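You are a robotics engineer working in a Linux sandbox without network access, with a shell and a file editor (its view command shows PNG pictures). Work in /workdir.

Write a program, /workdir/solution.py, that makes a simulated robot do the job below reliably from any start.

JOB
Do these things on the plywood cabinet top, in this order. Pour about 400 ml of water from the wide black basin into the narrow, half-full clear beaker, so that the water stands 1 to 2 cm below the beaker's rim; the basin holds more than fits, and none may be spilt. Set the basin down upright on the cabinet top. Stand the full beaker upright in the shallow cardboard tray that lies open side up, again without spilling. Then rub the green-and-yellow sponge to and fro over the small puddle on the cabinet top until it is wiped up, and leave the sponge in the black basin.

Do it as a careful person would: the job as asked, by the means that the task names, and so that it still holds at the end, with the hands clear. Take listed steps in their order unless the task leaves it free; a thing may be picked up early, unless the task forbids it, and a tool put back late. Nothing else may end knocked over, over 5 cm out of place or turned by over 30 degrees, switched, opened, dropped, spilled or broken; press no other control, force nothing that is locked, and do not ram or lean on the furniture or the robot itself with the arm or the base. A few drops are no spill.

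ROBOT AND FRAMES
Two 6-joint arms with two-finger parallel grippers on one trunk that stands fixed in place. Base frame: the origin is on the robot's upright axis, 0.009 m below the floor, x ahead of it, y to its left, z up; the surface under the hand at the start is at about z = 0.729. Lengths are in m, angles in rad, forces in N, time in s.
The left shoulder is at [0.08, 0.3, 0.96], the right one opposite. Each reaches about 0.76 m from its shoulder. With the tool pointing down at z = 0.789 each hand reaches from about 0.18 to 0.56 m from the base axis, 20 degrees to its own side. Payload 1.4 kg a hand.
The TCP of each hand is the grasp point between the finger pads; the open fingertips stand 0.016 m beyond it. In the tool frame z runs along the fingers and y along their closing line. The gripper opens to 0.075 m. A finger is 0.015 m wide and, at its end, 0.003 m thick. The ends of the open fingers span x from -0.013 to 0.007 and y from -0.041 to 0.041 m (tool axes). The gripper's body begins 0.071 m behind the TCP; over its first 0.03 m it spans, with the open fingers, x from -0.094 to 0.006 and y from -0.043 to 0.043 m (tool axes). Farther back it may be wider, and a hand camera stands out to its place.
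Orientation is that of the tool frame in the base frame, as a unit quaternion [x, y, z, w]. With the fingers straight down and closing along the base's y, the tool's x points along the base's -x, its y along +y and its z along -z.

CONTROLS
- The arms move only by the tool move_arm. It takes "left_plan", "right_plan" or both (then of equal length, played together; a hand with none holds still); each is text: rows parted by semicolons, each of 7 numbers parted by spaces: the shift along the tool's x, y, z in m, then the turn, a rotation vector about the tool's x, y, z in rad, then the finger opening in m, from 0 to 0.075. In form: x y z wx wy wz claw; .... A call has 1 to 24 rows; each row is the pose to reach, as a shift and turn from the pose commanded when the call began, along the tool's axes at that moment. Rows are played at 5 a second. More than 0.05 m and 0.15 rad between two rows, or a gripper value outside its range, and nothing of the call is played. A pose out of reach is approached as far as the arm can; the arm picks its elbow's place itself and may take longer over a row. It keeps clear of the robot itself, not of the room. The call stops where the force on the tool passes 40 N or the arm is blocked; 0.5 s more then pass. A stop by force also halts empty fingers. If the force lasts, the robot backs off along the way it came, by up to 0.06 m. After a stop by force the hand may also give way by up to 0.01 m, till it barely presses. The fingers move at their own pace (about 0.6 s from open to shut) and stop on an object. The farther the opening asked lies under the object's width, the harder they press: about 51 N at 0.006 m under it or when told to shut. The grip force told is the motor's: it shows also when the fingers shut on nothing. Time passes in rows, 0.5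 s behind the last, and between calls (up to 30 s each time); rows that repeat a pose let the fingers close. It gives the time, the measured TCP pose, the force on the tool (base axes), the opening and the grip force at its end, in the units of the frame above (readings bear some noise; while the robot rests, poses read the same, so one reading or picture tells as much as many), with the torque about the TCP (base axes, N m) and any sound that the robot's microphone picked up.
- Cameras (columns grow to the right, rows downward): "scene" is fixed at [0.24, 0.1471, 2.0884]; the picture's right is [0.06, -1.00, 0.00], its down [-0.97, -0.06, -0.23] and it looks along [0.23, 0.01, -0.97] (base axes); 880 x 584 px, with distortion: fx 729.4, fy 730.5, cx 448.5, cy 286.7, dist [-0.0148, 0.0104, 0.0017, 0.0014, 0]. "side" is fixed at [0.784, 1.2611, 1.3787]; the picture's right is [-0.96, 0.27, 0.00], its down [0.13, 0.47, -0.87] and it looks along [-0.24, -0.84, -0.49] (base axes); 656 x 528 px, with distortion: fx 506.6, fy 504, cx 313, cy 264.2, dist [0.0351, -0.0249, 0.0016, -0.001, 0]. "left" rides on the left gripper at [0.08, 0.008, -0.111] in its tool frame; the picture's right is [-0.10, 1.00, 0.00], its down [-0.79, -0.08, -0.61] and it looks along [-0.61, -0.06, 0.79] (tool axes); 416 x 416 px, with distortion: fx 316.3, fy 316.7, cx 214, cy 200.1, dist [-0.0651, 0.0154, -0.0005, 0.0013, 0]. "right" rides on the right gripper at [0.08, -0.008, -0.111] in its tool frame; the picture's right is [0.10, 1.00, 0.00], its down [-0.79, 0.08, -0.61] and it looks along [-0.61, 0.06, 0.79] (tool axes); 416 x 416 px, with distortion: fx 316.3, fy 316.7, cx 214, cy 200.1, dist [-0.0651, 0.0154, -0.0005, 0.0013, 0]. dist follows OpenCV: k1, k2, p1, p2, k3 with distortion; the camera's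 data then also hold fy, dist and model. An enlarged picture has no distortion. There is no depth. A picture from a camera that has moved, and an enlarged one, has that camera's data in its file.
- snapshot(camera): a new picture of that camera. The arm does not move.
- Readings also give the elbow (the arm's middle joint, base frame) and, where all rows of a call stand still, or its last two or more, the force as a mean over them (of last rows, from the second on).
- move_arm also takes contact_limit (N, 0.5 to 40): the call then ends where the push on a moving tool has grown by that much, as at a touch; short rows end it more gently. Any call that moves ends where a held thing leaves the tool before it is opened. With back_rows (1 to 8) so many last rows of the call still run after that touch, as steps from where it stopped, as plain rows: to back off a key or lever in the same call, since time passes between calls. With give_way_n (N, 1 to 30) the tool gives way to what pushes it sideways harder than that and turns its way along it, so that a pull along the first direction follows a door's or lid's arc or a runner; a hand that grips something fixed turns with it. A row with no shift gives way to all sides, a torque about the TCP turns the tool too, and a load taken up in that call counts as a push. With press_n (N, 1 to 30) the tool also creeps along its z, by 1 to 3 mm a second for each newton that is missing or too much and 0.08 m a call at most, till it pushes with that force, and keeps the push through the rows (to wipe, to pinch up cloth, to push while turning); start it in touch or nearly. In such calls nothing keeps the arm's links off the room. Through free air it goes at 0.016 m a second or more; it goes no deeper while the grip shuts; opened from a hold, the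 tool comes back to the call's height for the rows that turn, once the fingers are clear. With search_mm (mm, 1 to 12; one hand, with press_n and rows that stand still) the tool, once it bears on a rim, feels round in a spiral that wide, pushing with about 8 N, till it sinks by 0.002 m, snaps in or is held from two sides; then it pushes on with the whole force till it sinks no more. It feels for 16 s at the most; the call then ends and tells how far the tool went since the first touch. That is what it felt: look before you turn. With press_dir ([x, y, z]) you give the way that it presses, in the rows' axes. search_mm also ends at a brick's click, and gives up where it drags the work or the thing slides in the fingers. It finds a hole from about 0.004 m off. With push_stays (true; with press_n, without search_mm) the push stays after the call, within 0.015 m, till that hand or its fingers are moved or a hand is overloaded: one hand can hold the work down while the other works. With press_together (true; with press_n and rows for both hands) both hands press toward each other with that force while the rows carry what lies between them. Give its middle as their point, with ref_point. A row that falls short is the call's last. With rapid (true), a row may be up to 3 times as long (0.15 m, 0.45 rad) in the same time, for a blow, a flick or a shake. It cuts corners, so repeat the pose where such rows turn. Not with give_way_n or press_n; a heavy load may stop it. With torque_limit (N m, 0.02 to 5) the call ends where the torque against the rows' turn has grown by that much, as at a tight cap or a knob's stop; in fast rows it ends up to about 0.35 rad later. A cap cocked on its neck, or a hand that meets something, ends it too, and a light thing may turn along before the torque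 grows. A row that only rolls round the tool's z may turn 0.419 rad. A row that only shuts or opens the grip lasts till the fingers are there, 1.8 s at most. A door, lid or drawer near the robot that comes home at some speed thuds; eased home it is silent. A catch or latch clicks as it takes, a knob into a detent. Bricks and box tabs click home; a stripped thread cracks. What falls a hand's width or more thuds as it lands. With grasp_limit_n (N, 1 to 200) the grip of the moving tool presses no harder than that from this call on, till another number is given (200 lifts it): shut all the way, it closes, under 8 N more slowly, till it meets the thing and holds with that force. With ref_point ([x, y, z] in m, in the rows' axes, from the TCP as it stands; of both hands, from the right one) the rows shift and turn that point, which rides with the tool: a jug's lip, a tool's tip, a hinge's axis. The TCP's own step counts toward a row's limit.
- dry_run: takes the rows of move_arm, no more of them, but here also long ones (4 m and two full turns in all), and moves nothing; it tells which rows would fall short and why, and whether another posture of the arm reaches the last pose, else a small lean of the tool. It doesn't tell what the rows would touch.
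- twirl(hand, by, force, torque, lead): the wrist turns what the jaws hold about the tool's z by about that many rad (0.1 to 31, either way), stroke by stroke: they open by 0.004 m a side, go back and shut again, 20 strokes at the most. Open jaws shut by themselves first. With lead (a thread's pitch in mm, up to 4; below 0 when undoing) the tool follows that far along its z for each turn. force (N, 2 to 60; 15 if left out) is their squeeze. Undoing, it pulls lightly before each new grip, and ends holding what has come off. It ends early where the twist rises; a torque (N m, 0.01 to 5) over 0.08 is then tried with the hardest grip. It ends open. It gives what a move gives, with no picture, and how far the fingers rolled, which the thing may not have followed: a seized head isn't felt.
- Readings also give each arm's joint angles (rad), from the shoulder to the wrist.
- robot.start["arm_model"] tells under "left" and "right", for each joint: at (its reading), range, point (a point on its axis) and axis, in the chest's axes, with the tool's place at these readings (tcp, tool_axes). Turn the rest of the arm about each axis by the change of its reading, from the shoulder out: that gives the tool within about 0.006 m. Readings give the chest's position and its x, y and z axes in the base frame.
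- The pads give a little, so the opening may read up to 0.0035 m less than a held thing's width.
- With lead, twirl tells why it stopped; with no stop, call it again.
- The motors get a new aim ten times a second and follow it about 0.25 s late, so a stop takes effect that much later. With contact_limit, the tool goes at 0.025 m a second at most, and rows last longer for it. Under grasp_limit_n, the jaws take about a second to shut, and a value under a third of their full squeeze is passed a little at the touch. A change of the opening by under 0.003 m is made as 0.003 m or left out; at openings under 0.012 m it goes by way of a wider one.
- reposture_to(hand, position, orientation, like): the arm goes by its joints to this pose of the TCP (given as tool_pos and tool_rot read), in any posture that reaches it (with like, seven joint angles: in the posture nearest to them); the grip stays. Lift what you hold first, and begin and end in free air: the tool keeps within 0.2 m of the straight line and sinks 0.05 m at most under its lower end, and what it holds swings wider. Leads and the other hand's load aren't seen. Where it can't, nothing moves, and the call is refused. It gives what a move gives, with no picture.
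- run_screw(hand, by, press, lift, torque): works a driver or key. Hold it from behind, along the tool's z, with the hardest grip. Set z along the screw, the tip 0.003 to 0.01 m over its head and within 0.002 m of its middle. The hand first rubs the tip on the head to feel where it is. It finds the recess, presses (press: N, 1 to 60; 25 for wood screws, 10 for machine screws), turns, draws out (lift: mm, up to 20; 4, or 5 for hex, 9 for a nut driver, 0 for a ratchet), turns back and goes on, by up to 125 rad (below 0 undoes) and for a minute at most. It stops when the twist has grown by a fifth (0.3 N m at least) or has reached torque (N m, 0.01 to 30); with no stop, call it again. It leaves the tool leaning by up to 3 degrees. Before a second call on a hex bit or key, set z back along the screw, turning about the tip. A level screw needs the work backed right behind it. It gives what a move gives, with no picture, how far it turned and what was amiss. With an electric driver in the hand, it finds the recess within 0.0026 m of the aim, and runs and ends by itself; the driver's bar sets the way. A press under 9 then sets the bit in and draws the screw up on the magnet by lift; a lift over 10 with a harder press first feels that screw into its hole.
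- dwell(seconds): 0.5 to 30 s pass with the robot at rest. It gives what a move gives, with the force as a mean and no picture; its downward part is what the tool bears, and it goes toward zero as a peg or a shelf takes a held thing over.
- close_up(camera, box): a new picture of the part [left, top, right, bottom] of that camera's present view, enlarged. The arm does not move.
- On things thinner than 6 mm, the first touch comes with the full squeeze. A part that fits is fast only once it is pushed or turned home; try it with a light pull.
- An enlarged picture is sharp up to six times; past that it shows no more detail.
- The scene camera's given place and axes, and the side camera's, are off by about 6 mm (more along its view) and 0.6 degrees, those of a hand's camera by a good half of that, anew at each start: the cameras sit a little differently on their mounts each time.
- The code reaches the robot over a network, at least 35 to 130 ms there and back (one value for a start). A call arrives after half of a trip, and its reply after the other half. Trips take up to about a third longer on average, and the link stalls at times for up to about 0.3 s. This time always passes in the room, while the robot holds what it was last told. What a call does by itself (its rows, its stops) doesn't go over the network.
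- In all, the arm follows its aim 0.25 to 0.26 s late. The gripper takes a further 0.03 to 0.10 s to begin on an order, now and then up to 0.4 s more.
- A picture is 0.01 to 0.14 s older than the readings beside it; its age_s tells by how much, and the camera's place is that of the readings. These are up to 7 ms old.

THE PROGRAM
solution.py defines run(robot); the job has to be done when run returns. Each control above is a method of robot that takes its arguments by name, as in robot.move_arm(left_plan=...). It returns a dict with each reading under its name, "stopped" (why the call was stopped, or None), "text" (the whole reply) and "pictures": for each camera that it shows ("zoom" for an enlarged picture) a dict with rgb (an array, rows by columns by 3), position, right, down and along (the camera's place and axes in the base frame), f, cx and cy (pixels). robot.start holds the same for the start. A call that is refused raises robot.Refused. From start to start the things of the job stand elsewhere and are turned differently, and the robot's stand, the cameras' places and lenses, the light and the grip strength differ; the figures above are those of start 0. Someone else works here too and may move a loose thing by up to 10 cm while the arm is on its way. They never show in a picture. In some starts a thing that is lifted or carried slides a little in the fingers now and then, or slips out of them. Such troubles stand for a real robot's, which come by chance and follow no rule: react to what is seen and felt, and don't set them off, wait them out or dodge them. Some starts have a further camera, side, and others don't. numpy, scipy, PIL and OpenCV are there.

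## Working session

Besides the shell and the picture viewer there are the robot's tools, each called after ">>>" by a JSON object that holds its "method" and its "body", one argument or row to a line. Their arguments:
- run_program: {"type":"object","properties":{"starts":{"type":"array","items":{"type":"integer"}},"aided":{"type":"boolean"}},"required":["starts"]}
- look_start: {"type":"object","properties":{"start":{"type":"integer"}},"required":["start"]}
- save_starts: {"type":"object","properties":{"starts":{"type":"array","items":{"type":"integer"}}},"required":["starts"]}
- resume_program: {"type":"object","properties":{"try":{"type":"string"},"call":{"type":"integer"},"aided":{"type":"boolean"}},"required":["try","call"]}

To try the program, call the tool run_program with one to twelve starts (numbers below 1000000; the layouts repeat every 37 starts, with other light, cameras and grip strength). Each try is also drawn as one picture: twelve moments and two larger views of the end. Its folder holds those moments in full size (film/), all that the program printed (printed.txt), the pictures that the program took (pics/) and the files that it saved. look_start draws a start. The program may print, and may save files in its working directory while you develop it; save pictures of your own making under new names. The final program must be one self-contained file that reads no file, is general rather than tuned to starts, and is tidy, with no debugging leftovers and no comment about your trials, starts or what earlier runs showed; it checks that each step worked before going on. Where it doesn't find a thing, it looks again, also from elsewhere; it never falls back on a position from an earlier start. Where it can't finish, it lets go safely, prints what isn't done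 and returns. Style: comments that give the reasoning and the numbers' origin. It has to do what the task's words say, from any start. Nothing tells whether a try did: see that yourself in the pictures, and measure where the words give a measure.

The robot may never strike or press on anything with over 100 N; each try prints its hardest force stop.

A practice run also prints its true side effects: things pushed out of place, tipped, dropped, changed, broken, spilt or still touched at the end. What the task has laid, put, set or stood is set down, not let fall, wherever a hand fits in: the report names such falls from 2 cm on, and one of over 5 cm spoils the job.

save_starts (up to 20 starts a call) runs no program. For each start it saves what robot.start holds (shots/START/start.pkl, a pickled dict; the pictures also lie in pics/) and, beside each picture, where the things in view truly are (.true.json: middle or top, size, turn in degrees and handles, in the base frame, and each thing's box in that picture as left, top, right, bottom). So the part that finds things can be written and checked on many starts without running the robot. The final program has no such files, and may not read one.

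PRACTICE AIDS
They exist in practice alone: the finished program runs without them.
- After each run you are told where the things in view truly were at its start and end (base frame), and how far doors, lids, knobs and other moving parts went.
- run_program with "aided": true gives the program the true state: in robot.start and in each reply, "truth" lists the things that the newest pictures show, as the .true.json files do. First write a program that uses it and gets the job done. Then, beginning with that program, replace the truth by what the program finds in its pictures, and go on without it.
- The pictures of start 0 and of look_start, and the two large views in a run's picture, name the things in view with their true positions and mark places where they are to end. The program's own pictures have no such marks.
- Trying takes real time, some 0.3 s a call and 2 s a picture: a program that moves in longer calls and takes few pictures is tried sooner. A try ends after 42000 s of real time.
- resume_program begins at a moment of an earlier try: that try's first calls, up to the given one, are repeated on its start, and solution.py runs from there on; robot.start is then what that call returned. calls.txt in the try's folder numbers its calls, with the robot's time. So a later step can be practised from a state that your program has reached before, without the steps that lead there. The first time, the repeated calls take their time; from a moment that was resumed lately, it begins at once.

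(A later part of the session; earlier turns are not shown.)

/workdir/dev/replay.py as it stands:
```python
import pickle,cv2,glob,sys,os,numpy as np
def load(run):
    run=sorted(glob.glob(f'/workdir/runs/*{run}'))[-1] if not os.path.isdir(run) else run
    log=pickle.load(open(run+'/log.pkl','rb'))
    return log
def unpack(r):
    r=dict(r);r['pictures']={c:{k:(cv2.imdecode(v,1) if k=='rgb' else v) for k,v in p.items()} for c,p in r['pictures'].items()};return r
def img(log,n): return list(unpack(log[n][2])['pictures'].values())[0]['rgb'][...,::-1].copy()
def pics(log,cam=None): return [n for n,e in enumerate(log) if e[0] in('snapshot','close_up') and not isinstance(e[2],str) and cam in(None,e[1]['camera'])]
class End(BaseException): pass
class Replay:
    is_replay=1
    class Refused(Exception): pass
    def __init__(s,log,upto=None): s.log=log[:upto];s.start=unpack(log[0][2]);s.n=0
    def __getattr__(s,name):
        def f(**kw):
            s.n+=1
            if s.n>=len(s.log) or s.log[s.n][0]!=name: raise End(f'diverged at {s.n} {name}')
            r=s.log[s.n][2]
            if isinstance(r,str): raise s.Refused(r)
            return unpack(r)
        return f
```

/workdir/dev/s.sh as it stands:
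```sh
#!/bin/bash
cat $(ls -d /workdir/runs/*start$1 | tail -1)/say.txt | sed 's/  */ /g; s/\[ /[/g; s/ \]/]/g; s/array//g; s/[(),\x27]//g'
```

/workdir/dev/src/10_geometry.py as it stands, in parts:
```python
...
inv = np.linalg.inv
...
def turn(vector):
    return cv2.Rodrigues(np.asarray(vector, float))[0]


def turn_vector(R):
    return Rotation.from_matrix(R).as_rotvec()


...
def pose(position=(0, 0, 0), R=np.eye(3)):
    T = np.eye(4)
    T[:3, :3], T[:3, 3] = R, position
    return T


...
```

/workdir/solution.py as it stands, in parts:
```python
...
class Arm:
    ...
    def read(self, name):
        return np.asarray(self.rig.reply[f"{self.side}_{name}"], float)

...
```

>>> {"method": "run_program", "body": {
  "starts": [0,6,13,1,2,3],
  "aided": true
}}

```text
start 0: the program ran to its end; ended at 268 s after 187 calls; force stops 0; side effects: none; picture: runs/013_start0/film.png
truly, at the start (base frame, m): black plastic basin middle [0.714, 0.104, 0.783], turned -85.0 degrees; milky plastic beaker middle [0.504, -0.038, 0.799], turned -126.0 degrees; plywood cabinet top top [0.749, 0.193, 0.729], turned -97.0 degrees; hollow top [0.547, -0.308, 0.733], turned -70.0 degrees; sponge middle [0.454, 0.206, 0.746]; near left corner tab middle [0.361, -0.266, 0.75], turned to 89.2 degrees (shut 92.0, open 0.0); near left corner tab middle [0.391, 0.279, 0.74], turned to 0.0 degrees (shut 92.0, open 0.0); near end wall middle [0.398, -0.362, 0.748], turned to 89.2 degrees (shut 90.0, open 0.0); near left corner tab middle [0.391, 0.276, 0.735], turned to -0.0 degrees (shut 92.0, open 0.0); near left corner tab middle [0.39, 0.277, 0.733], turned to -0.0 degrees (shut 92.0, open 0.0); near left corner tab middle [0.387, 0.28, 0.73],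 turned to 0.0 degrees (shut 92.0, open 0.0); near end wall middle [0.396, 0.405, 0.74], turned to -8.5 degrees (shut 90.0, open 0.0); near end wall middle [0.395, 0.402, 0.735], turned to 0.0 degrees (shut 90.0, open 0.0); near end wall middle [0.396, 0.403, 0.733], turned to 0.0 degrees (shut 90.0, open 0.0); near end wall middle [0.393, 0.406, 0.73], turned to 0.0 degrees (shut 90.0, open 0.0); left side wall middle [0.508, -0.199, 0.752], turned to 82.4 degrees (shut 90.0, open 0.0)
truly, at the end (base frame, m): black plastic basin middle [0.659, 0.125, 0.783], turned -125.0 degrees; milky plastic beaker middle [0.553, -0.292, 0.803], turned -160.0 degrees; plywood cabinet top top [0.749, 0.193, 0.729], turned -97.0 degrees; hollow top [0.547, -0.308, 0.733], turned -70.0 degrees; sponge middle [0.665, 0.124, 0.75]; near right corner tab middle [0.407, 0.53, 0.74], turned to 0.0 degrees (shut 92.0, open 0.0); near right corner tab middle [0.405, 0.528, 0.735], turned to -0.0 degrees (shut 92.0, open 0.0); near right corner tab middle [0.406, 0.532, 0.73], turned to 0.0 degrees (shut 92.0, open 0.0); near left corner tab middle [0.411, 0.615, 0.75], turned to 0.0 degrees (shut 92.0, open 0.0); near left corner tab middle [0.41, 0.611, 0.746], turned to -0.0 degrees (shut 92.0, open 0.0); near end wall middle [0.396, 0.405, 0.74], turned to -8.5 degrees (shut 90.0, open 0.0); near right corner tab middle [0.43, -0.459, 0.75], turned to 89.2 degrees (shut 92.0, open 0.0); near left corner tab middle [0.403, 0.624, 0.744], turned to -0.0 degrees (shut 92.0, open 0.0); near end wall middle [0.395, 0.402, 0.735], turned to 0.0 degrees (shut 90.0, open 0.0); near left corner tab middle [0.401, 0.619, 0.735], turned to 0.0 degrees (shut 92.0, open 0.0); near end wall middle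 [0.393, 0.406, 0.73], turned to 0.0 degrees (shut 90.0, open 0.0)
truly, parts that move: near left corner tab turns from 92 (shut) to 0 (open) degrees: 89.2 at the start, 89.2 to 89.2 on the way, 89.2 at the end; near left corner tab turns from 92 (shut) to 0 (open) degrees: 0 at the start, 0 to 0 on the way, 0 at the end; near end wall turns from 90 (shut) to 0 (open) degrees: 89.2 at the start, 89.2 to 89.2 on the way, 89.2 at the end; near left corner tab turns from 92 (shut) to 0 (open) degrees: -0 at the start, -0 to -0 on the way, -0 at the end; near left corner tab turns from 92 (shut) to 0 (open) degrees: -0 at the start, -0 to -0 on the way, -0 at the end; near left corner tab turns from 92 (shut) to 0 (open) degrees: 0 at the start, 0 to 0 on the way, 0 at the end; near end wall turns from 90 (shut) to 0 (open) degrees: -8.5 at the start, -8.5 to -8.5 on the way, -8.5 at the end; near end wall turns from 90 (shut) to 0 (open) degrees: 0 at the start, 0 to 0 on the way, 0 at the end

start 6: the program ran to its end; ended at 190 s after 115 calls; force stops 0; side effects: spilled 190 ml or g; sponge was laid on the spill, not wiped over it; something was spilt; picture: runs/013_start6/film.png
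truly, at the start (base frame, m): black plastic basin middle [0.578, 0.175, 0.775], turned 96.0 degrees; milky plastic beaker middle [0.529, -0.05, 0.792], turned 43.0 degrees; plywood cabinet top top [0.703, 0.228, 0.722], turned -87.0 degrees; hollow top [0.558, -0.3, 0.725], turned -103.0 degrees; sponge middle [0.417, 0.175, 0.738]; near end wall middle [0.403, -0.265, 0.741], turned to 89.2 degrees (shut 90.0, open 0.0); near right corner tab middle [0.378, -0.365, 0.74], turned to 89.2 degrees (shut 92.0, open 0.0); near left corner tab middle [0.335, 0.252, 0.732], turned to 0.0 degrees (shut 92.0, open 0.0); near left corner tab middle [0.336, 0.249, 0.727], turned to -0.0 degrees (shut 92.0, open 0.0); near left corner tab middle [0.335, 0.249, 0.725], turned to -0.0 degrees (shut 92.0, open 0.0); near left corner tab middle [0.331, 0.253, 0.723], turned to 0.0 degrees (shut 92.0, open 0.0); left side wall middle [0.501, 0.268, 0.732], turned to -8.5 degrees (shut 90.0, open 0.0); near end wall middle [0.319, 0.377, 0.732], turned to -8.5 degrees (shut 90.0, open 0.0); near end wall middle [0.318, 0.374, 0.727], turned to 0.0 degrees (shut 90.0, open 0.0); left side wall middle [0.502, 0.267, 0.727], turned to -0.0 degrees (shut 90.0, open 0.0); left side wall middle [0.497, 0.267, 0.723], turned to -0.0 degrees (shut 90.0, open 0.0)
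truly, at the end (base frame, m): black plastic basin middle [0.711, 0.217, 0.775], turned 160.0 degrees; milky plastic beaker middle [0.529, -0.05, 0.792], turned 43.0 degrees; plywood cabinet top top [0.703, 0.228, 0.722], turned -87.0 degrees; hollow top [0.558, -0.3, 0.725], turned -103.0 degrees; sponge middle [0.417, 0.175, 0.738]; far left corner tab middle [0.665, 0.297, 0.729], turned to -0.3 degrees (shut 92.0, open 0.0); far left corner tab middle [0.667, 0.289, 0.727], turned to -0.0 degrees (shut 92.0, open 0.0); near left corner tab middle [0.678, 0.485, 0.992], turned to 89.2 degrees (shut 92.0, open 0.0); left side wall middle [0.8, 0.233, 0.74], turned to 82.4 degrees (shut 90.0, open 0.0); right side wall middle [0.807, 0.231, 0.743], turned to 89.2 degrees (shut 90.0, open 0.0); near left corner tab middle [0.671, 0.476, 1.033], turned to 89.2 degrees (shut 92.0, open 0.0); near left corner tab middle [0.68, 0.499, 0.951], turned to 89.2 degrees (shut 92.0, open 0.0); near left corner tab middle [0.681, 0.503, 0.909], turned to 89.2 degrees (shut 92.0, open 0.0); left side wall middle [0.839, 0.475, 0.95], turned to 86.4 degrees (shut 90.0, open 0.0); near left corner tab middle [0.681, 0.474, 1.074], turned to 89.2 degrees (shut 92.0, open 0.0); left side wall middle [0.841, 0.478, 0.909], turned to 82.4 degrees (shut 90.0, open 0.0)
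truly, parts that move: near end wall turns from 90 (shut) to 0 (open) degrees: 89.2 at the start, 89.2 to 89.2 on the way, 89.2 at the end; near right corner tab turns from 92 (shut) to 0 (open) degrees: 89.2 at the start, 0 to 89.2 on the way, 0 at the end; near left corner tab turns from 92 (shut) to 0 (open) degrees: 0 at the start, 0 to 0 on the way, 0 at the end; near left corner tab turns from 92 (shut) to 0 (open) degrees: -0 at the start, -0 to -0 on the way, -0 at the end; near left corner tab turns from 92 (shut) to 0 (open) degrees: -0 at the start, -0 to -0 on the way, -0 at the end; near left corner tab turns from 92 (shut) to 0 (open) degrees: 0 at the start, 0 to 0 on the way, 0 at the end; left side wall turns from 90 (shut) to 0 (open) degrees: -8.5 at the start, -8.5 to -8.5 on the way, -8.5 at the end; near end wall turns from 90 (shut) to 0 (open) degrees: -8.5 at the start, -8.5 to -8.5 on the way, -8.5 at the end
Trouble in pouring the water and setting the basin down: the basin has slipped out of the fingers.
Trouble in pouring the water and setting the basin down: the arm with the basin was stopped: stopped in row 11 (left hand): the held thing left the tool; the commanded pose is now the measured one.
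CRASH Trouble('the basin has slipped out of the fingers')

start 13: the program ran to its end; ended at 268 s after 184 calls; force stops 0; side effects: none; picture: runs/013_start13/film.png
truly, at the start (base frame, m): black plastic basin middle [0.696, -0.006, 0.768], turned -109.0 degrees; milky plastic beaker middle [0.516, -0.105, 0.785], turned -97.0 degrees; plywood cabinet top top [0.746, 0.129, 0.715], turned -97.0 degrees; hollow top [0.505, -0.38, 0.719], turned 87.0 degrees; sponge middle [0.498, 0.142, 0.731]; far right corner tab middle [0.35, -0.268, 0.736], turned to 89.2 degrees (shut 92.0, open 0.0); near end wall middle [0.392, 0.34, 0.725], turned to -8.5 degrees (shut 90.0, open 0.0); near end wall middle [0.392, 0.338, 0.72], turned to 0.0 degrees (shut 90.0, open 0.0); far end wall middle [0.347, -0.371, 0.735], turned to 89.2 degrees (shut 90.0, open 0.0); near end wall middle [0.392, 0.338, 0.718], turned to 0.0 degrees (shut 90.0, open 0.0); near end wall middle [0.39, 0.342, 0.716], turned to 0.0 degrees (shut 90.0, open 0.0); near left corner tab middle [0.387, 0.214, 0.725], turned to 0.0 degrees (shut 92.0, open 0.0); near left corner tab middle [0.388, 0.212, 0.72], turned to -0.0 degrees (shut 92.0, open 0.0); near left corner tab middle [0.386, 0.212, 0.718], turned to -0.0 degrees (shut 92.0, open 0.0); near left corner tab middle [0.384, 0.216, 0.716], turned to 0.0 degrees (shut 92.0, open 0.0); right side wall middle [0.512, -0.264, 0.737], turned to 82.4 degrees (shut 90.0, open 0.0)
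truly, at the end (base frame, m): black plastic basin middle [0.647, 0.039, 0.768], turned -143.0 degrees; milky plastic beaker middle [0.563, -0.364, 0.789], turned -127.0 degrees; plywood cabinet top top [0.746, 0.129, 0.715], turned -97.0 degrees; sponge middle [0.647, 0.041, 0.735]; far left corner tab middle [0.338, -0.473, 0.735], turned to 89.2 degrees (shut 92.0, open 0.0); near left corner tab middle [0.407, 0.551, 0.735], turned to 0.0 degrees (shut 92.0, open 0.0); near left corner tab middle [0.406, 0.546, 0.731], turned to -0.0 degrees (shut 92.0, open 0.0); near left corner tab middle [0.399, 0.559, 0.729], turned to -0.0 degrees (shut 92.0, open 0.0); near left corner tab middle [0.397, 0.557, 0.725], turned to 0.0 degrees (shut 92.0, open 0.0); near right corner tab middle [0.403, 0.466, 0.725], turned to 0.0 degrees (shut 92.0, open 0.0); far end wall middle [0.347, -0.371, 0.735], turned to 89.2 degrees (shut 90.0, open 0.0); near right corner tab middle [0.401, 0.463, 0.72], turned to -0.0 degrees (shut 92.0, open 0.0); near right corner tab middle [0.402, 0.467, 0.716], turned to 0.0 degrees (shut 92.0, open 0.0); near end wall middle [0.392, 0.34, 0.725], turned to -8.5 degrees (shut 90.0, open 0.0); near end wall middle [0.418, 0.675, 0.731], turned to -0.0 degrees (shut 90.0, open 0.0); near end wall middle [0.422, 0.679, 0.735], turned to -6.2 degrees (shut 90.0, open 0.0)
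truly, parts that move: far right corner tab turns from 92 (shut) to 0 (open) degrees: 89.2 at the start, 89.2 to 89.2 on the way, 89.2 at the end; near end wall turns from 90 (shut) to 0 (open) degrees: -8.5 at the start, -8.5 to -8.5 on the way, -8.5 at the end; near end wall turns from 90 (shut) to 0 (open) degrees: 0 at the start, 0 to 0 on the way, 0 at the end; far end wall turns from 90 (shut) to 0 (open) degrees: 89.2 at the start, -46 to 89.2 on the way, 89.2 at the end; near end wall turns from 90 (shut) to 0 (open) degrees: 0 at the start, 0 to 0 on the way, 0 at the end; near end wall turns from 90 (shut) to 0 (open) degrees: 0 at the start, 0 to 0 on the way, 0 at the end; near left corner tab turns from 92 (shut) to 0 (open) degrees: 0 at the start, 0 to 0 on the way, 0 at the end; near left corner tab turns from 92 (shut) to 0 (open) degrees: -0 at the start, -0 to -0 on the way, -0 at the end

start 1: the program ran to its end; ended at 350 s after 237 calls; force stops 0; side effects: none; picture: runs/013_start1/film.png
truly, at the start (base frame, m): black plastic basin middle [0.701, 0.21, 0.782], turned -9.0 degrees; milky plastic beaker middle [0.537, 0.01, 0.798], turned 119.0 degrees; plywood cabinet top top [0.728, 0.264, 0.728], turned -88.0 degrees; hollow top [0.577, -0.27, 0.732], turned 87.0 degrees; sponge middle [0.466, 0.211, 0.745]; far end wall middle [0.419, -0.262, 0.749], turned to 89.2 degrees (shut 90.0, open 0.0); near left corner tab middle [0.361, 0.296, 0.739], turned to 0.0 degrees (shut 92.0, open 0.0); far left corner tab middle [0.411, -0.364, 0.747], turned to 89.2 degrees (shut 92.0, open 0.0); near left corner tab middle [0.362, 0.293, 0.734], turned to -0.0 degrees (shut 92.0, open 0.0); near left corner tab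 middle [0.36, 0.293, 0.732], turned to -0.0 degrees (shut 92.0, open 0.0); near left corner tab middle [0.357, 0.297, 0.729], turned to 0.0 degrees (shut 92.0, open 0.0); far right corner tab middle [0.422, -0.159, 0.751], turned to 89.2 degrees (shut 92.0, open 0.0); left side wall middle [0.527, 0.308, 0.739], turned to -8.5 degrees (shut 90.0, open 0.0); near end wall middle [0.347, 0.421, 0.739], turned to -8.5 degrees (shut 90.0, open 0.0); left side wall middle [0.528, 0.307, 0.734], turned to -0.0 degrees (shut 90.0, open 0.0); left side wall middle [0.523, 0.307, 0.729], turned to -0.0 degrees (shut 90.0, open 0.0)
truly, at the end (base frame, m): black plastic basin middle [0.665, 0.208, 0.782], turned -66.0 degrees; milky plastic beaker middle [0.619, -0.269, 0.802], turned 92.0 degrees; hollow top [0.577, -0.27, 0.732], turned 87.0 degrees; sponge middle [0.67, 0.204, 0.749]; near right corner tab middle [0.339, 0.547, 0.739], turned to 0.0 degrees (shut 92.0, open 0.0); near left corner tab middle [0.33, 0.631, 0.749], turned to 0.0 degrees (shut 92.0, open 0.0); near left corner tab middle [0.33, 0.627, 0.745], turned to -0.0 degrees (shut 92.0, open 0.0); near end wall middle [0.347, 0.421, 0.739], turned to -8.5 degrees (shut 90.0, open 0.0); near left corner tab middle [0.321, 0.639, 0.743], turned to -0.0 degrees (shut 92.0, open 0.0); near end wall middle [0.347, 0.418, 0.734], turned to 0.0 degrees (shut 90.0, open 0.0); near end wall middle [0.344, 0.422, 0.729], turned to 0.0 degrees (shut 90.0, open 0.0); far left corner tab middle [0.411, -0.364, 0.747], turned to 89.2 degrees (shut 92.0, open 0.0); near left corner tab middle [0.361, 0.296, 0.739], turned to 0.0 degrees (shut 92.0, open 0.0); near end wall middle [0.323, 0.756, 0.745], turned to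 -0.0 degrees (shut 90.0, open 0.0); near end wall middle [0.326, 0.761, 0.749], turned to -6.2 degrees (shut 90.0, open 0.0); near left corner tab middle [0.362, 0.293, 0.734], turned to -0.0 degrees (shut 92.0, open 0.0)
truly, parts that move: far end wall turns from 90 (shut) to 0 (open) degrees: 89.2 at the start, -46 to 89.2 on the way, -46 at the end; near left corner tab turns from 92 (shut) to 0 (open) degrees: 0 at the start, 0 to 0 on the way, 0 at the end; far left corner tab turns from 92 (shut) to 0 (open) degrees: 89.2 at the start, -46 to 89.2 on the way, 89.2 at the end; near left corner tab turns from 92 (shut) to 0 (open) degrees: -0 at the start, -0 to -0 on the way, -0 at the end; near left corner tab turns from 92 (shut) to 0 (open) degrees: -0 at the start, -0 to -0 on the way, -0 at the end; near left corner tab turns from 92 (shut) to 0 (open) degrees: 0 at the start, 0 to 0 on the way, 0 at the end; far right corner tab turns from 92 (shut) to 0 (open) degrees: 89.2 at the start, 89.2 to 89.2 on the way, 89.2 at the end; left side wall turns from 90 (shut) to 0 (open) degrees: -8.5 at the start, -8.5 to -8.5 on the way, -8.5 at the end
Trouble in pouring the water and setting the basin down: the basin has slipped out of the fingers.
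Trouble in wiping up the puddle and leaving the sponge in the basin: the arm with the sponge was stopped: stopped in row 3 (left hand): the held thing left the tool; the commanded pose is now the measured one.

start 2: the program ran to its end; ended at 288 s after 204 calls; force stops 0; side effects: sponge was laid on the spill, not wiped over it; picture: runs/013_start2/film.png
truly, at the start (base frame, m): black plastic basin middle [0.656, 0.172, 0.774], turned 69.0 degrees; milky plastic beaker middle [0.516, -0.026, 0.791], turned 4.0 degrees; plywood cabinet top top [0.728, 0.239, 0.721], turned -89.0 degrees; hollow top [0.578, -0.294, 0.724], turned -93.0 degrees; sponge middle [0.47, 0.202, 0.737]; near end wall middle [0.42, -0.287, 0.741], turned to 89.2 degrees (shut 90.0, open 0.0); near left corner tab middle [0.361, 0.277, 0.731], turned to 0.0 degrees (shut 92.0, open 0.0); near left corner tab middle [0.362, 0.275, 0.726], turned to -0.0 degrees (shut 92.0, open 0.0); near left corner tab middle [0.36, 0.275, 0.724], turned to -0.0 degrees (shut 92.0, open 0.0); near left corner tab middle [0.357, 0.278, 0.722], turned to 0.0 degrees (shut 92.0, open 0.0); near right corner tab middle [0.412, -0.39, 0.739], turned to 89.2 degrees (shut 92.0, open 0.0); near left corner tab middle [0.422, -0.184, 0.743], turned to 89.2 degrees (shut 92.0, open 0.0); near end wall middle [0.349, 0.402, 0.731], turned to -8.5 degrees (shut 90.0, open 0.0); near end wall middle [0.349, 0.4, 0.726], turned to 0.0 degrees (shut 90.0, open 0.0); near end wall middle [0.35, 0.4, 0.724], turned to 0.0 degrees (shut 90.0, open 0.0); near end wall middle [0.347, 0.404, 0.722], turned to 0.0 degrees (shut 90.0, open 0.0)
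truly, at the end (base frame, m): black plastic basin middle [0.651, 0.131, 0.774], turned 66.0 degrees; milky plastic beaker middle [0.608, -0.285, 0.795], turned -33.0 degrees; plywood cabinet top top [0.728, 0.239, 0.721], turned -89.0 degrees; hollow top [0.578, -0.294, 0.724], turned -93.0 degrees; sponge middle [0.47, 0.202, 0.737]; near right corner tab middle [0.344, 0.528, 0.731], turned to 0.0 degrees (shut 92.0, open 0.0); near right corner tab middle [0.342, 0.526, 0.726], turned to -0.0 degrees (shut 92.0, open 0.0); near left corner tab middle [0.336, 0.613, 0.741], turned to 0.0 degrees (shut 92.0, open 0.0); near left corner tab middle [0.336, 0.608, 0.737], turned to -0.0 degrees (shut 92.0, open 0.0); near right corner tab middle [0.343, 0.53, 0.722], turned to 0.0 degrees (shut 92.0, open 0.0); near left corner tab middle [0.327, 0.621, 0.735], turned to -0.0 degrees (shut 92.0, open 0.0); near end wall middle [0.349, 0.402, 0.731], turned to -8.5 degrees (shut 90.0, open 0.0); near end wall middle [0.349, 0.4, 0.726], turned to 0.0 degrees (shut 90.0, open 0.0); near end wall middle [0.347, 0.404, 0.722], turned to 0.0 degrees (shut 90.0, open 0.0); near right corner tab middle [0.412, -0.39, 0.739], turned to 89.2 degrees (shut 92.0, open 0.0); near end wall middle [0.331, 0.738, 0.737], turned to -0.0 degrees (shut 90.0, open 0.0)
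truly, parts that move: near end wall turns from 90 (shut) to 0 (open) degrees: 89.2 at the start, 89.2 to 89.2 on the way, 89.2 at the end; near left corner tab turns from 92 (shut) to 0 (open) degrees: 0 at the start, 0 to 0 on the way, 0 at the end; near left corner tab turns from 92 (shut) to 0 (open) degrees: -0 at the start, -0 to -0 on the way, -0 at the end; near left corner tab turns from 92 (shut) to 0 (open) degrees: -0 at the start, -0 to -0 on the way, -0 at the end; near left corner tab turns from 92 (shut) to 0 (open) degrees: 0 at the start, 0 to 0 on the way, 0 at the end; near right corner tab turns from 92 (shut) to 0 (open) degrees: 89.2 at the start, 89.2 to 89.2 on the way, 89.2 at the end; near left corner tab turns from 92 (shut) to 0 (open) degrees: 89.2 at the start, 89.2 to 89.2 on the way, 89.2 at the end; near end wall turns from 90 (shut) to 0 (open) degrees: -8.5 at the start, -8.5 to -8.5 on the way, -8.5 at the end
Trouble in wiping up the puddle and leaving the sponge in the basin: the sponge is no longer where it was.
Trouble in wiping up the puddle and leaving the sponge in the basin: the sponge is no longer where it was.
Trouble in wiping up the puddle and leaving the sponge in the basin: the sponge is no longer where it was.
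Trouble in wiping up the puddle and leaving the sponge in the basin: the sponge is no longer where it was.
Not done: wiping up the puddle and leaving the sponge in the basin.

start 3: the program ran to its end; ended at 288 s after 197 calls; force stops 0; side effects: none; picture: runs/013_start3/film.png
truly, at the start (base frame, m): black plastic basin middle [0.662, 0.118, 0.765], turned 110.0 degrees; milky plastic beaker middle [0.496, -0.085, 0.782], turned 26.0 degrees; plywood cabinet top top [0.693, 0.189, 0.712], turned -91.0 degrees; hollow top [0.46, -0.337, 0.715], turned -86.0 degrees; sponge middle [0.424, 0.149, 0.728]; left side wall middle [0.452, -0.221, 0.731], turned to 82.4 degrees (shut 90.0, open 0.0); upturned empty lid middle [0.46, -0.337, 0.714], turned -86.0 degrees; near end wall middle [0.302, -0.347, 0.73], turned to 89.2 degrees (shut 90.0, open 0.0); near left corner tab middle [0.327, 0.236, 0.722], turned to 0.0 degrees (shut 92.0, open 0.0); near end wall middle [0.319, 0.361, 0.723], turned to -8.5 degrees (shut 90.0, open 0.0); near left corner tab middle [0.293, -0.245, 0.73], turned to 89.2 degrees (shut 92.0, open 0.0); near end wall middle [0.318, 0.359, 0.717], turned to 0.0 degrees (shut 90.0, open 0.0); near left corner tab middle [0.327, 0.233, 0.715], turned to -0.0 degrees (shut 92.0, open 0.0); near end wall middle [0.319, 0.359, 0.715], turned to 0.0 degrees (shut 90.0, open 0.0); left side wall middle [0.494, 0.241, 0.723], turned to -8.5 degrees (shut 90.0, open 0.0); near left corner tab middle [0.324, 0.237, 0.713], turned to 0.0 degrees (shut 92.0, open 0.0)
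truly, at the end (base frame, m): black plastic basin middle [0.651, 0.121, 0.765], turned 102.0 degrees; milky plastic beaker middle [0.521, -0.308, 0.786], turned -11.0 degrees; plywood cabinet top top [0.693, 0.189, 0.712], turned -91.0 degrees; hollow top [0.46, -0.337, 0.715], turned -86.0 degrees; sponge middle [0.655, 0.119, 0.732]; near left corner tab middle [0.31, 0.572, 0.732], turned to 0.0 degrees (shut 92.0, open 0.0); near left corner tab middle [0.31, 0.567, 0.728], turned to -0.0 degrees (shut 92.0, open 0.0); near right corner tab middle [0.316, 0.487, 0.722], turned to 0.0 degrees (shut 92.0, open 0.0); near left corner tab middle [0.302, 0.58, 0.726], turned to -0.0 degrees (shut 92.0, open 0.0); near right corner tab middle [0.306, -0.45, 0.73], turned to 89.2 degrees (shut 92.0, open 0.0); near left corner tab middle [0.305, 0.571, 0.724], turned to -0.0 degrees (shut 92.0, open 0.0); near right corner tab middle [0.314, 0.485, 0.717], turned to -0.0 degrees (shut 92.0, open 0.0); near left corner tab middle [0.3, 0.577, 0.722], turned to 0.0 degrees (shut 92.0, open 0.0); near right corner tab middle [0.318, 0.485, 0.715], turned to -0.0 degrees (shut 92.0, open 0.0); near right corner tab middle [0.315, 0.489, 0.713], turned to 0.0 degrees (shut 92.0, open 0.0); near end wall middle [0.319, 0.361, 0.723], turned to -8.5 degrees (shut 90.0, open 0.0)
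truly, parts that move: left side wall turns from 90 (shut) to 0 (open) degrees: 82.4 at the start, 82.4 to 82.4 on the way, 82.4 at the end; near end wall turns from 90 (shut) to 0 (open) degrees: 89.2 at the start, 89.2 to 89.2 on the way, 89.2 at the end; near left corner tab turns from 92 (shut) to 0 (open) degrees: 0 at the start, 0 to 0 on the way, 0 at the end; near end wall turns from 90 (shut) to 0 (open) degrees: -8.5 at the start, -8.5 to -8.5 on the way, -8.5 at the end; near left corner tab turns from 92 (shut) to 0 (open) degrees: 89.2 at the start, 89.2 to 89.2 on the way, 89.2 at the end; near end wall turns from 90 (shut) to 0 (open) degrees: 0 at the start, 0 to 0 on the way, 0 at the end; near left corner tab turns from 92 (shut) to 0 (open) degrees: -0 at the start, -0 to -0 on the way, -0 at the end; near end wall turns from 90 (shut) to 0 (open) degrees: 0 at the start, 0 to 0 on the way, 0 at the end
```

```bash
cd /workdir/dev; python3 - <<'E'
from replay import *
for run,nm in (('013_start1','far end wall'),('013_start6','near right corner tab')):
    log=load(run);S=set()
    for n,(a,kw,r) in enumerate(log):
        for t in (r.get('truth') or []) if not isinstance(r,str) else []:
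            if t['name']==nm: S.add((tuple(np.round(t['centre'],2).tolist()),t['now']))
    print(run,sorted(S))
E
./s.sh 6 | cut -c1-200 | tail -n +10 | head -32
```

```text
013_start1 [((0.42, -0.26, 0.75), 89.2), ((0.68, 0.45, 0.73), 0.0), ((0.68, 0.45, 0.75), -46.0), ((0.69, 0.44, 0.73), 0.0)]
013_start6 [((0.3, 0.5, 0.73), 0.0), ((0.31, 0.5, 0.72), 0.0), ((0.31, 0.5, 0.73), 0.0), ((0.38, -0.36, 0.74), 89.2), ((0.82, 0.08, 0.74), 89.2)]
[44 73s] stands basin scene 0.87 [0. 0.1 0.]
[47 78s] at lag [1.8 0.2 1.1] [0. -0.3 -0.2] o 0.0449 F [0.7 0.4 1.7]
[49 80s] at lag [1.1 -1.2 0.6] [-0.1 -0.4 -0.5] o 0.0067 F [2. -0.4 0.3]
[54 90s] stands beaker scene 0.74 [-0. 0. 0.]
[57 94s] stands beaker scene 0.74 [-0. -0. 0.]
[58 96s] STOPPED stopped in row 8 left hand: the held thing left the tool; the commanded pose is now the measured one
[58 96s] TROUBLE the basin has slipped out of the fingers
[68 109s] found basin [0.7233 0.291] fit 0.73 0.78 level 39.8 err [3.3 -1.  -6.4] tilt 0.0 5
[69 109s] found beaker [0.5274 -0.0503] fit 0.85 0.71 level [74. 820.6] err [-1.6 -0.3 -1.9] tilt 0.0 0
[69 109s] puddle [[0.55 0.01] 0.29 [0.78 -0.09] 0.21]
[73 109s] puddle [[0.54 0.01] 0.29 [0.78 -0.1] 0.19]
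[99 161s] puddle [[0.45 -0.04] 0.74 [0.7 0.21] 0.44]
[99 161s] best pick up the basin and pour from it 0.75
[99 161s] best watch the beaker 1.03
[99 161s] plan pitch 40 yaws [39 -3] spot [0.662 0.188] [-117 -105]
[103 169s] stands basin scene 0.74 [0.1 -0. 0.]
[106 173s] at lag [0.1 -0. 1.1] [0. -0.1 0.2] o 0.0455 F [-0.4 -0.2 2.6]
[108 176s] at lag [-1.9 1.2 -0.3] [0.3 0.5 -0.1] o 0.0087 F [-2.4 -0.7 1.1]
[113 185s] stands beaker scene 0.71 [0. -0.1 0.]
[114 188s] STOPPED stopped in row 11 left hand: the held thing left the tool; the commanded pose is now the measured one
[114 188s] TROUBLE the arm with the basin was stopped: stopped in row 11 left hand: the held thing left the tool; the commanded pose is now the measured one
[115 190s] STOPPED stopped in row 5 left hand: the held thing left the tool; the commanded pose is now the measured one
[115 190s] Traceback most recent call last:
 File "solution.py" line 1532 in run
 step
 ~~~~^^
 File "solution.py" line 1308 in pour
 hold.movebesideself.beaker way lip
 ~~~~~~~~~^^^^^^^^^^^^^^^^^^^^^^^^^^^^^^^
 File "solution.py" line 1004 in move
 self.play[blendstart goal share for share in shares]
 ~~~~~~~~~^^^^^^^^^^^^^^^^^^^^^^^^^^^^^^^^^^^^^^^^^^^^^^^^^
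```

View /workdir/runs/013_start6/film.png

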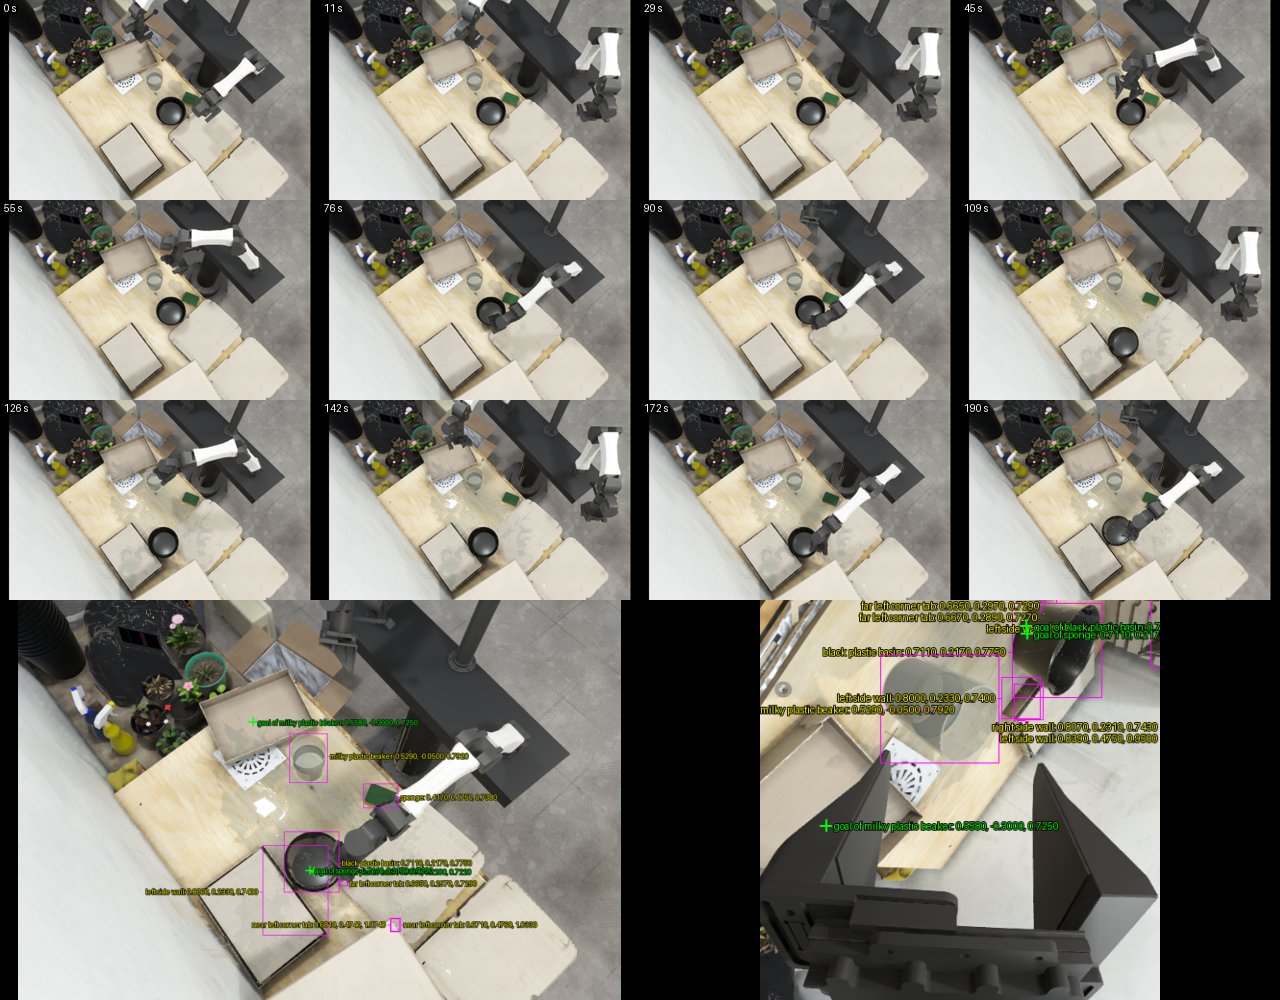

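```bash
cd /workdir/dev; cat > calls.py <<'E'
from replay import *
log=load(sys.argv[1]);side=sys.argv[4] if len(sys.argv)>4 else 'left';name=sys.argv[5] if len(sys.argv)>5 else 'basin'
for n in range(int(sys.argv[2]),min(int(sys.argv[3])+1,len(log))):
    nm,kw,r=log[n];p=kw.get('left_plan') or kw.get('right_plan') or ''
    t=[(t['centre'],t.get('tilt'),t.get('yaw')) for t in r.get('truth') or [] if name in t['name']]
    print(n,nm[:5],list(kw)[0][:1],p.count(';')+1,r.get('clock'),'o',r.get(side+'_opening'),r.get(side+'_grip_force'),r.get(side+'_tool_pos'),r.get(side+'_wrist_force'),(r.get('stopped') or '')[:18],[r[k] for k in r if 'sound' in k or 'hear' in k] or '',t or '')
E
python3 calls.py 013_start6 47 60; python3 calls.py 013_start6 107 115; ./s.sh 1 | cut -c1-200 | tail -n +9 | head -8
```

```text
47 move_ l 1 77.8 o 0.0449 0.0 [0.6089, 0.2414, 0.8009] [0.7, 0.4, 1.7]   [([0.578, 0.175, 0.775], 0, 96.0)]
48 move_ l 2 78.9 o 0.016 0.0 [0.6081, 0.2418, 0.8002] [0.2, -0.1, 1.1]   [([0.578, 0.175, 0.775], 0, 96.0)]
49 move_ l 2 80.1 o 0.0067 60.3 [0.6082, 0.24, 0.8004] [2.0, -0.4, 0.3]   [([0.583, 0.17, 0.776], 1, 100.0)]
50 move_ l 8 82.3 o 0.0067 60.5 [0.6089, 0.239, 0.8039] [6.6, 0.3, -9.5]   [([0.583, 0.17, 0.776], 1, 100.0)]
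51 move_ l 5 83.9 o 0.0067 60.5 [0.6071, 0.2393, 0.8269] [0.8, 0.4, -9.0]   [([0.581, 0.17, 0.799], 1, 100.0)]
52 move_ r 12 86.9 o 0.0067 60.1 [0.6071, 0.2394, 0.8267] [1.1, -1.1, -9.8]   [([0.581, 0.17, 0.799], 1, 100.0)]
53 move_ r 12 89.9 o 0.0067 59.5 [0.6071, 0.2393, 0.8267] [1.4, -0.4, -9.8]   [([0.581, 0.17, 0.799], 1, 100.0)]
54 close c 1 None o None None None None   [([0.581, 0.17, 0.799], 1, 100.0)]
55 move_ l 10 92.7 o 0.0067 60.2 [0.6446, 0.1852, 0.8961] [-7.5, 0.4, -7.6]   [([0.622, 0.118, 0.868], 1, 103.0)]
56 move_ l 1 93.5 o 0.0067 60.3 [0.6439, 0.1836, 0.8953] [-2.1, 0.0, -4.1]   [([0.622, 0.117, 0.868], 1, 103.0)]
57 close c 1 None o None None None None   [([0.622, 0.117, 0.868], 1, 103.0)]
58 move_ l 14 96.3 o 0.0 46.1 [0.6401, 0.1325, 1.0252] [0.0, 0.2, -0.5] stopped in row 8 (  [([0.72, 0.292, 0.78], 5, 169.0)]
59 move_ l 2 97.7 o 0.0455 0.0 [0.6401, 0.1327, 1.0252] [0.4, 0.5, -0.5]   [([0.72, 0.292, 0.78], 5, 169.0)]
60 move_ l 9 100.1 o 0.0455 0.0 [0.3288, 0.2207, 1.0048] [4.5, -0.4, 1.5]   [([0.72, 0.292, 0.78], 5, 169.0)]
107 move_ l 2 174.4 o 0.0165 0.0 [0.6867, 0.3527, 0.8021] [-2.7, -1.0, 1.0]   [([0.72, 0.292, 0.78], 5, 169.0)]
108 move_ l 2 175.6 o 0.0087 60.1 [0.6848, 0.3539, 0.8007] [-2.4, -0.7, 1.1]   [([0.72, 0.29, 0.783], 2, 169.0)]
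109 move_ l 8 177.8 o 0.0087 60.3 [0.693, 0.3517, 0.8089] [-2.0, 0.5, -7.0]   [([0.727, 0.289, 0.789], 2, 169.0)]
110 move_ l 5 179.4 o 0.0087 60.7 [0.6999, 0.3516, 0.8447] [-2.2, -0.2, -9.2]   [([0.735, 0.29, 0.826], 3, 169.0)]
111 move_ r 12 182.4 o 0.0087 59.9 [0.6998, 0.352, 0.8445] [0.4, -0.4, -6.4]   [([0.735, 0.29, 0.826], 3, 169.0)]
112 move_ r 12 185.4 o 0.0087 59.6 [0.6998, 0.352, 0.8445] [0.9, -0.9, -6.6]   [([0.735, 0.29, 0.826], 3, 169.0)]
113 close c 1 None o None None None None   [([0.735, 0.29, 0.826], 3, 169.0)]
114 move_ l 18 188.3 o 0.0022 60.1 [0.6745, 0.2667, 0.8951] [-3.3, 0.5, -2.0] stopped in row 11   [([0.688, 0.212, 0.795], 24, 157.0)]
115 move_ l 14 190.0 o 0.0 41.0 [0.7069, 0.2705, 0.9462] [-2.7, -0.2, -0.1] stopped in row 5 (  [([0.711, 0.217, 0.775], 0, 160.0)]
[40 63s] plan pitch 40 yaws [23 -3] spot [0.656 0.192] [-122 -120]
[44 77s] stands basin scene 0.85 [-0.2 0.4 0.]
[47 81s] at lag [1.4 -0.6 -0.2] [-0.1 -0.3 -0.1] o 0.0449 F [4.3 -0.3 0.9]
[49 84s] at lag [1.8 -2.3 -0.8] [-0.1 -0.5 -0.3] o 0.0067 F [3.6 -0.2 -0.3]
[51 88s] STOPPED stopped in row 5 left hand: the held thing left the tool; the commanded pose is now the measured one
[51 88s] TROUBLE the basin has slipped out of the fingers
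[60 96s] found basin [0.7137 0.2051] fit 0.77 0.82 level 66.8 err [-2.3 2.1 -0.7] tilt 0.0 0
[61 96s] found beaker [0.5351 0.0102] fit 0.87 0.78 level [73.8 832.1] err [-1.9 0.2 -0.2] tilt 0.0 0
```

```bash
cd /workdir/dev; cat > mkraw.py <<'E'
# mkraw.py run first last rows_per_call : solution.py that replays logged moves in pieces
from replay import *
log=load(sys.argv[1]);calls=[log[n][1] for n in range(int(sys.argv[2]),int(sys.argv[3])+1) if log[n][0]=='move_arm']
open('/workdir/solution.py','w').write(open('src/10_geometry.py').read()+f'''
CALLS={calls!r};K={int(sys.argv[4])}
def run(robot):
    def pr(r):
        t=[(t['centre'],t.get('tilt'),t.get('yaw')) for t in r.get('truth') or [] if 'basin' in t['name']]
        print(r['clock'],r['left_opening'],r['left_grip_force'],r['left_tool_pos'],(r['stopped'] or '')[:9],*t[:1])
    for kw in CALLS:
        if 'left_plan' not in kw: robot.move_arm(**kw); continue
        rows=np.array([x.split() for x in kw['left_plan'].split(';')],float);P=np.eye(4)
        for i in range(0,len(rows),K):
            Ts=[pose(r[:3],turn(r[3:6])) for r in rows[i:i+K]]
            r=robot.move_arm(left_plan='; '.join(' '.join('%.5f'%v for v in [*(inv(P)@T)[:3,3],*turn_vector((inv(P)@T)[:3,:3]),rows[i,6]]) for T in Ts));P=Ts[-1];pr(r)
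            if r['stopped']: return
    pr(robot.dwell(seconds=3))
''')
E
python3 calls.py 013_start1 47 52; python3 mkraw.py 013_start1 51 51 1
```

```text
47 move_ l 1 81.3 o 0.0449 0.1 [0.6826, 0.2797, 0.8059] [4.3, -0.3, 0.9]   [([0.701, 0.21, 0.782], 0, -9.0)]
48 move_ l 2 82.6 o 0.0159 0.0 [0.6823, 0.2797, 0.8054] [3.8, -0.8, 0.2]   [([0.701, 0.21, 0.782], 0, -9.0)]
49 move_ l 2 83.8 o 0.0067 56.6 [0.683, 0.278, 0.8053] [3.6, -0.2, -0.3]   [([0.705, 0.209, 0.782], 0, -6.0)]
50 move_ l 8 86.1 o 0.0067 56.9 [0.6842, 0.278, 0.8102] [9.7, -0.7, -9.5]   [([0.705, 0.209, 0.783], 1, -6.0)]
51 move_ l 5 88.3 o 0.0 43.7 [0.7117, 0.2737, 0.8996] [1.3, 0.0, -0.2] stopped in row 5 (  [([0.716, 0.203, 0.782], 0, -21.0)]
52 move_ l 2 89.8 o 0.0444 0.0 [0.7114, 0.2735, 0.8994] [-1.6, 0.6, -0.2]   [([0.716, 0.203, 0.782], 0, -21.0)]
```

>>> {"method": "resume_program", "body": {
  "try": "013_start1",
  "call": 50,
  "aided": true
}}

```text
start 1: the program ran to its end; ended at 89 s after 3 calls; force stops 0; side effects: black basin is still touched; sponge was laid on the spill, not wiped over it; picture: runs/014_start1/film.png
truly, at the start (base frame, m): black plastic basin middle [0.701, 0.21, 0.782], turned -9.0 degrees; milky plastic beaker middle [0.537, 0.01, 0.798], turned 119.0 degrees; plywood cabinet top top [0.728, 0.264, 0.728], turned -88.0 degrees; hollow top [0.577, -0.27, 0.732], turned 87.0 degrees; sponge middle [0.466, 0.211, 0.745]; far end wall middle [0.419, -0.262, 0.749], turned to 89.2 degrees (shut 90.0, open 0.0); near left corner tab middle [0.361, 0.296, 0.739], turned to 0.0 degrees (shut 92.0, open 0.0); far left corner tab middle [0.411, -0.364, 0.747], turned to 89.2 degrees (shut 92.0, open 0.0); near left corner tab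 middle [0.362, 0.293, 0.734], turned to -0.0 degrees (shut 92.0, open 0.0); near left corner tab middle [0.36, 0.293, 0.732], turned to -0.0 degrees (shut 92.0, open 0.0); near left corner tab middle [0.357, 0.297, 0.729], turned to 0.0 degrees (shut 92.0, open 0.0); far right corner tab middle [0.422, -0.159, 0.751], turned to 89.2 degrees (shut 92.0, open 0.0); left side wall middle [0.527, 0.308, 0.739], turned to -8.5 degrees (shut 90.0, open 0.0); near end wall middle [0.347, 0.421, 0.739], turned to -8.5 degrees (shut 90.0, open 0.0); left side wall middle [0.528, 0.307, 0.734], turned to -0.0 degrees (shut 90.0, open 0.0); left side wall middle [0.523, 0.307, 0.729], turned to -0.0 degrees (shut 90.0, open 0.0)
truly, at the end (base frame, m): black plastic basin middle [0.712, 0.2, 0.782], turned -22.0 degrees; milky plastic beaker middle [0.537, 0.01, 0.798], turned 119.0 degrees; hollow top [0.577, -0.27, 0.732], turned 87.0 degrees; sponge middle [0.466, 0.211, 0.745]; far left corner tab middle [0.688, 0.325, 0.748], turned to -46.0 degrees (shut 92.0, open 0.0); left side wall middle [0.821, 0.266, 0.747], turned to 82.4 degrees (shut 90.0, open 0.0); right side wall middle [0.828, 0.264, 0.75], turned to 89.5 degrees (shut 90.0, open 0.0); far end wall middle [0.679, 0.449, 0.75], turned to -46.0 degrees (shut 90.0, open 0.0); left side wall middle [0.527, 0.308, 0.739], turned to -8.5 degrees (shut 90.0, open 0.0); left side wall middle [0.528, 0.307, 0.734], turned to -0.0 degrees (shut 90.0, open 0.0); far end wall middle [0.686, 0.444, 0.732], turned to 0.0 degrees (shut 90.0, open 0.0); left side wall middle [0.526, 0.304, 0.732], turned to -0.0 degrees (shut 90.0, open 0.0); far end wall middle [0.684, 0.451, 0.734], turned to 0.0 degrees (shut 90.0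, open 0.0); left side wall middle [0.523, 0.307, 0.729], turned to -0.0 degrees (shut 90.0, open 0.0); upturned box tray middle [0.937, 0.263, 0.769], turned 180.0 degrees; flat tray blank middle [0.516, 0.435, 0.736], turned 95.0 degrees
truly, parts that move: far end wall turns from 90 (shut) to 0 (open) degrees: 89.2 at the start, 89.2 to 89.2 on the way, 89.2 at the end; near left corner tab turns from 92 (shut) to 0 (open) degrees: 0 at the start, 0 to 0 on the way, 0 at the end; far left corner tab turns from 92 (shut) to 0 (open) degrees: 89.2 at the start, -46 to 89.2 on the way, -46 at the end; near left corner tab turns from 92 (shut) to 0 (open) degrees: -0 at the start, -0 to -0 on the way, -0 at the end; near left corner tab turns from 92 (shut) to 0 (open) degrees: -0 at the start, -0 to -0 on the way, -0 at the end; near left corner tab turns from 92 (shut) to 0 (open) degrees: 0 at the start, 0 to 0 on the way, 0 at the end; far right corner tab turns from 92 (shut) to 0 (open) degrees: 89.2 at the start, 89.2 to 89.2 on the way, 89.2 at the end; left side wall turns from 90 (shut) to 0 (open) degrees: -8.5 at the start, -8.5 to -8.5 on the way, -8.5 at the end
87.0 0.0067 56.9 [0.6832, 0.2771, 0.8099]  ([0.704, 0.209, 0.783], 1, -6.0)
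87.8 0.0067 57.1 [0.6819, 0.2771, 0.815]  ([0.703, 0.209, 0.788], 1, -6.0)
89.1 0.0142 0.1 [0.6923, 0.2763, 0.8479] stopped i ([0.712, 0.2, 0.782], 0, -22.0)
```

```bash
cd /workdir/dev; python3 mkraw.py 013_start6 58 58 1
```

```text
(no output)
```

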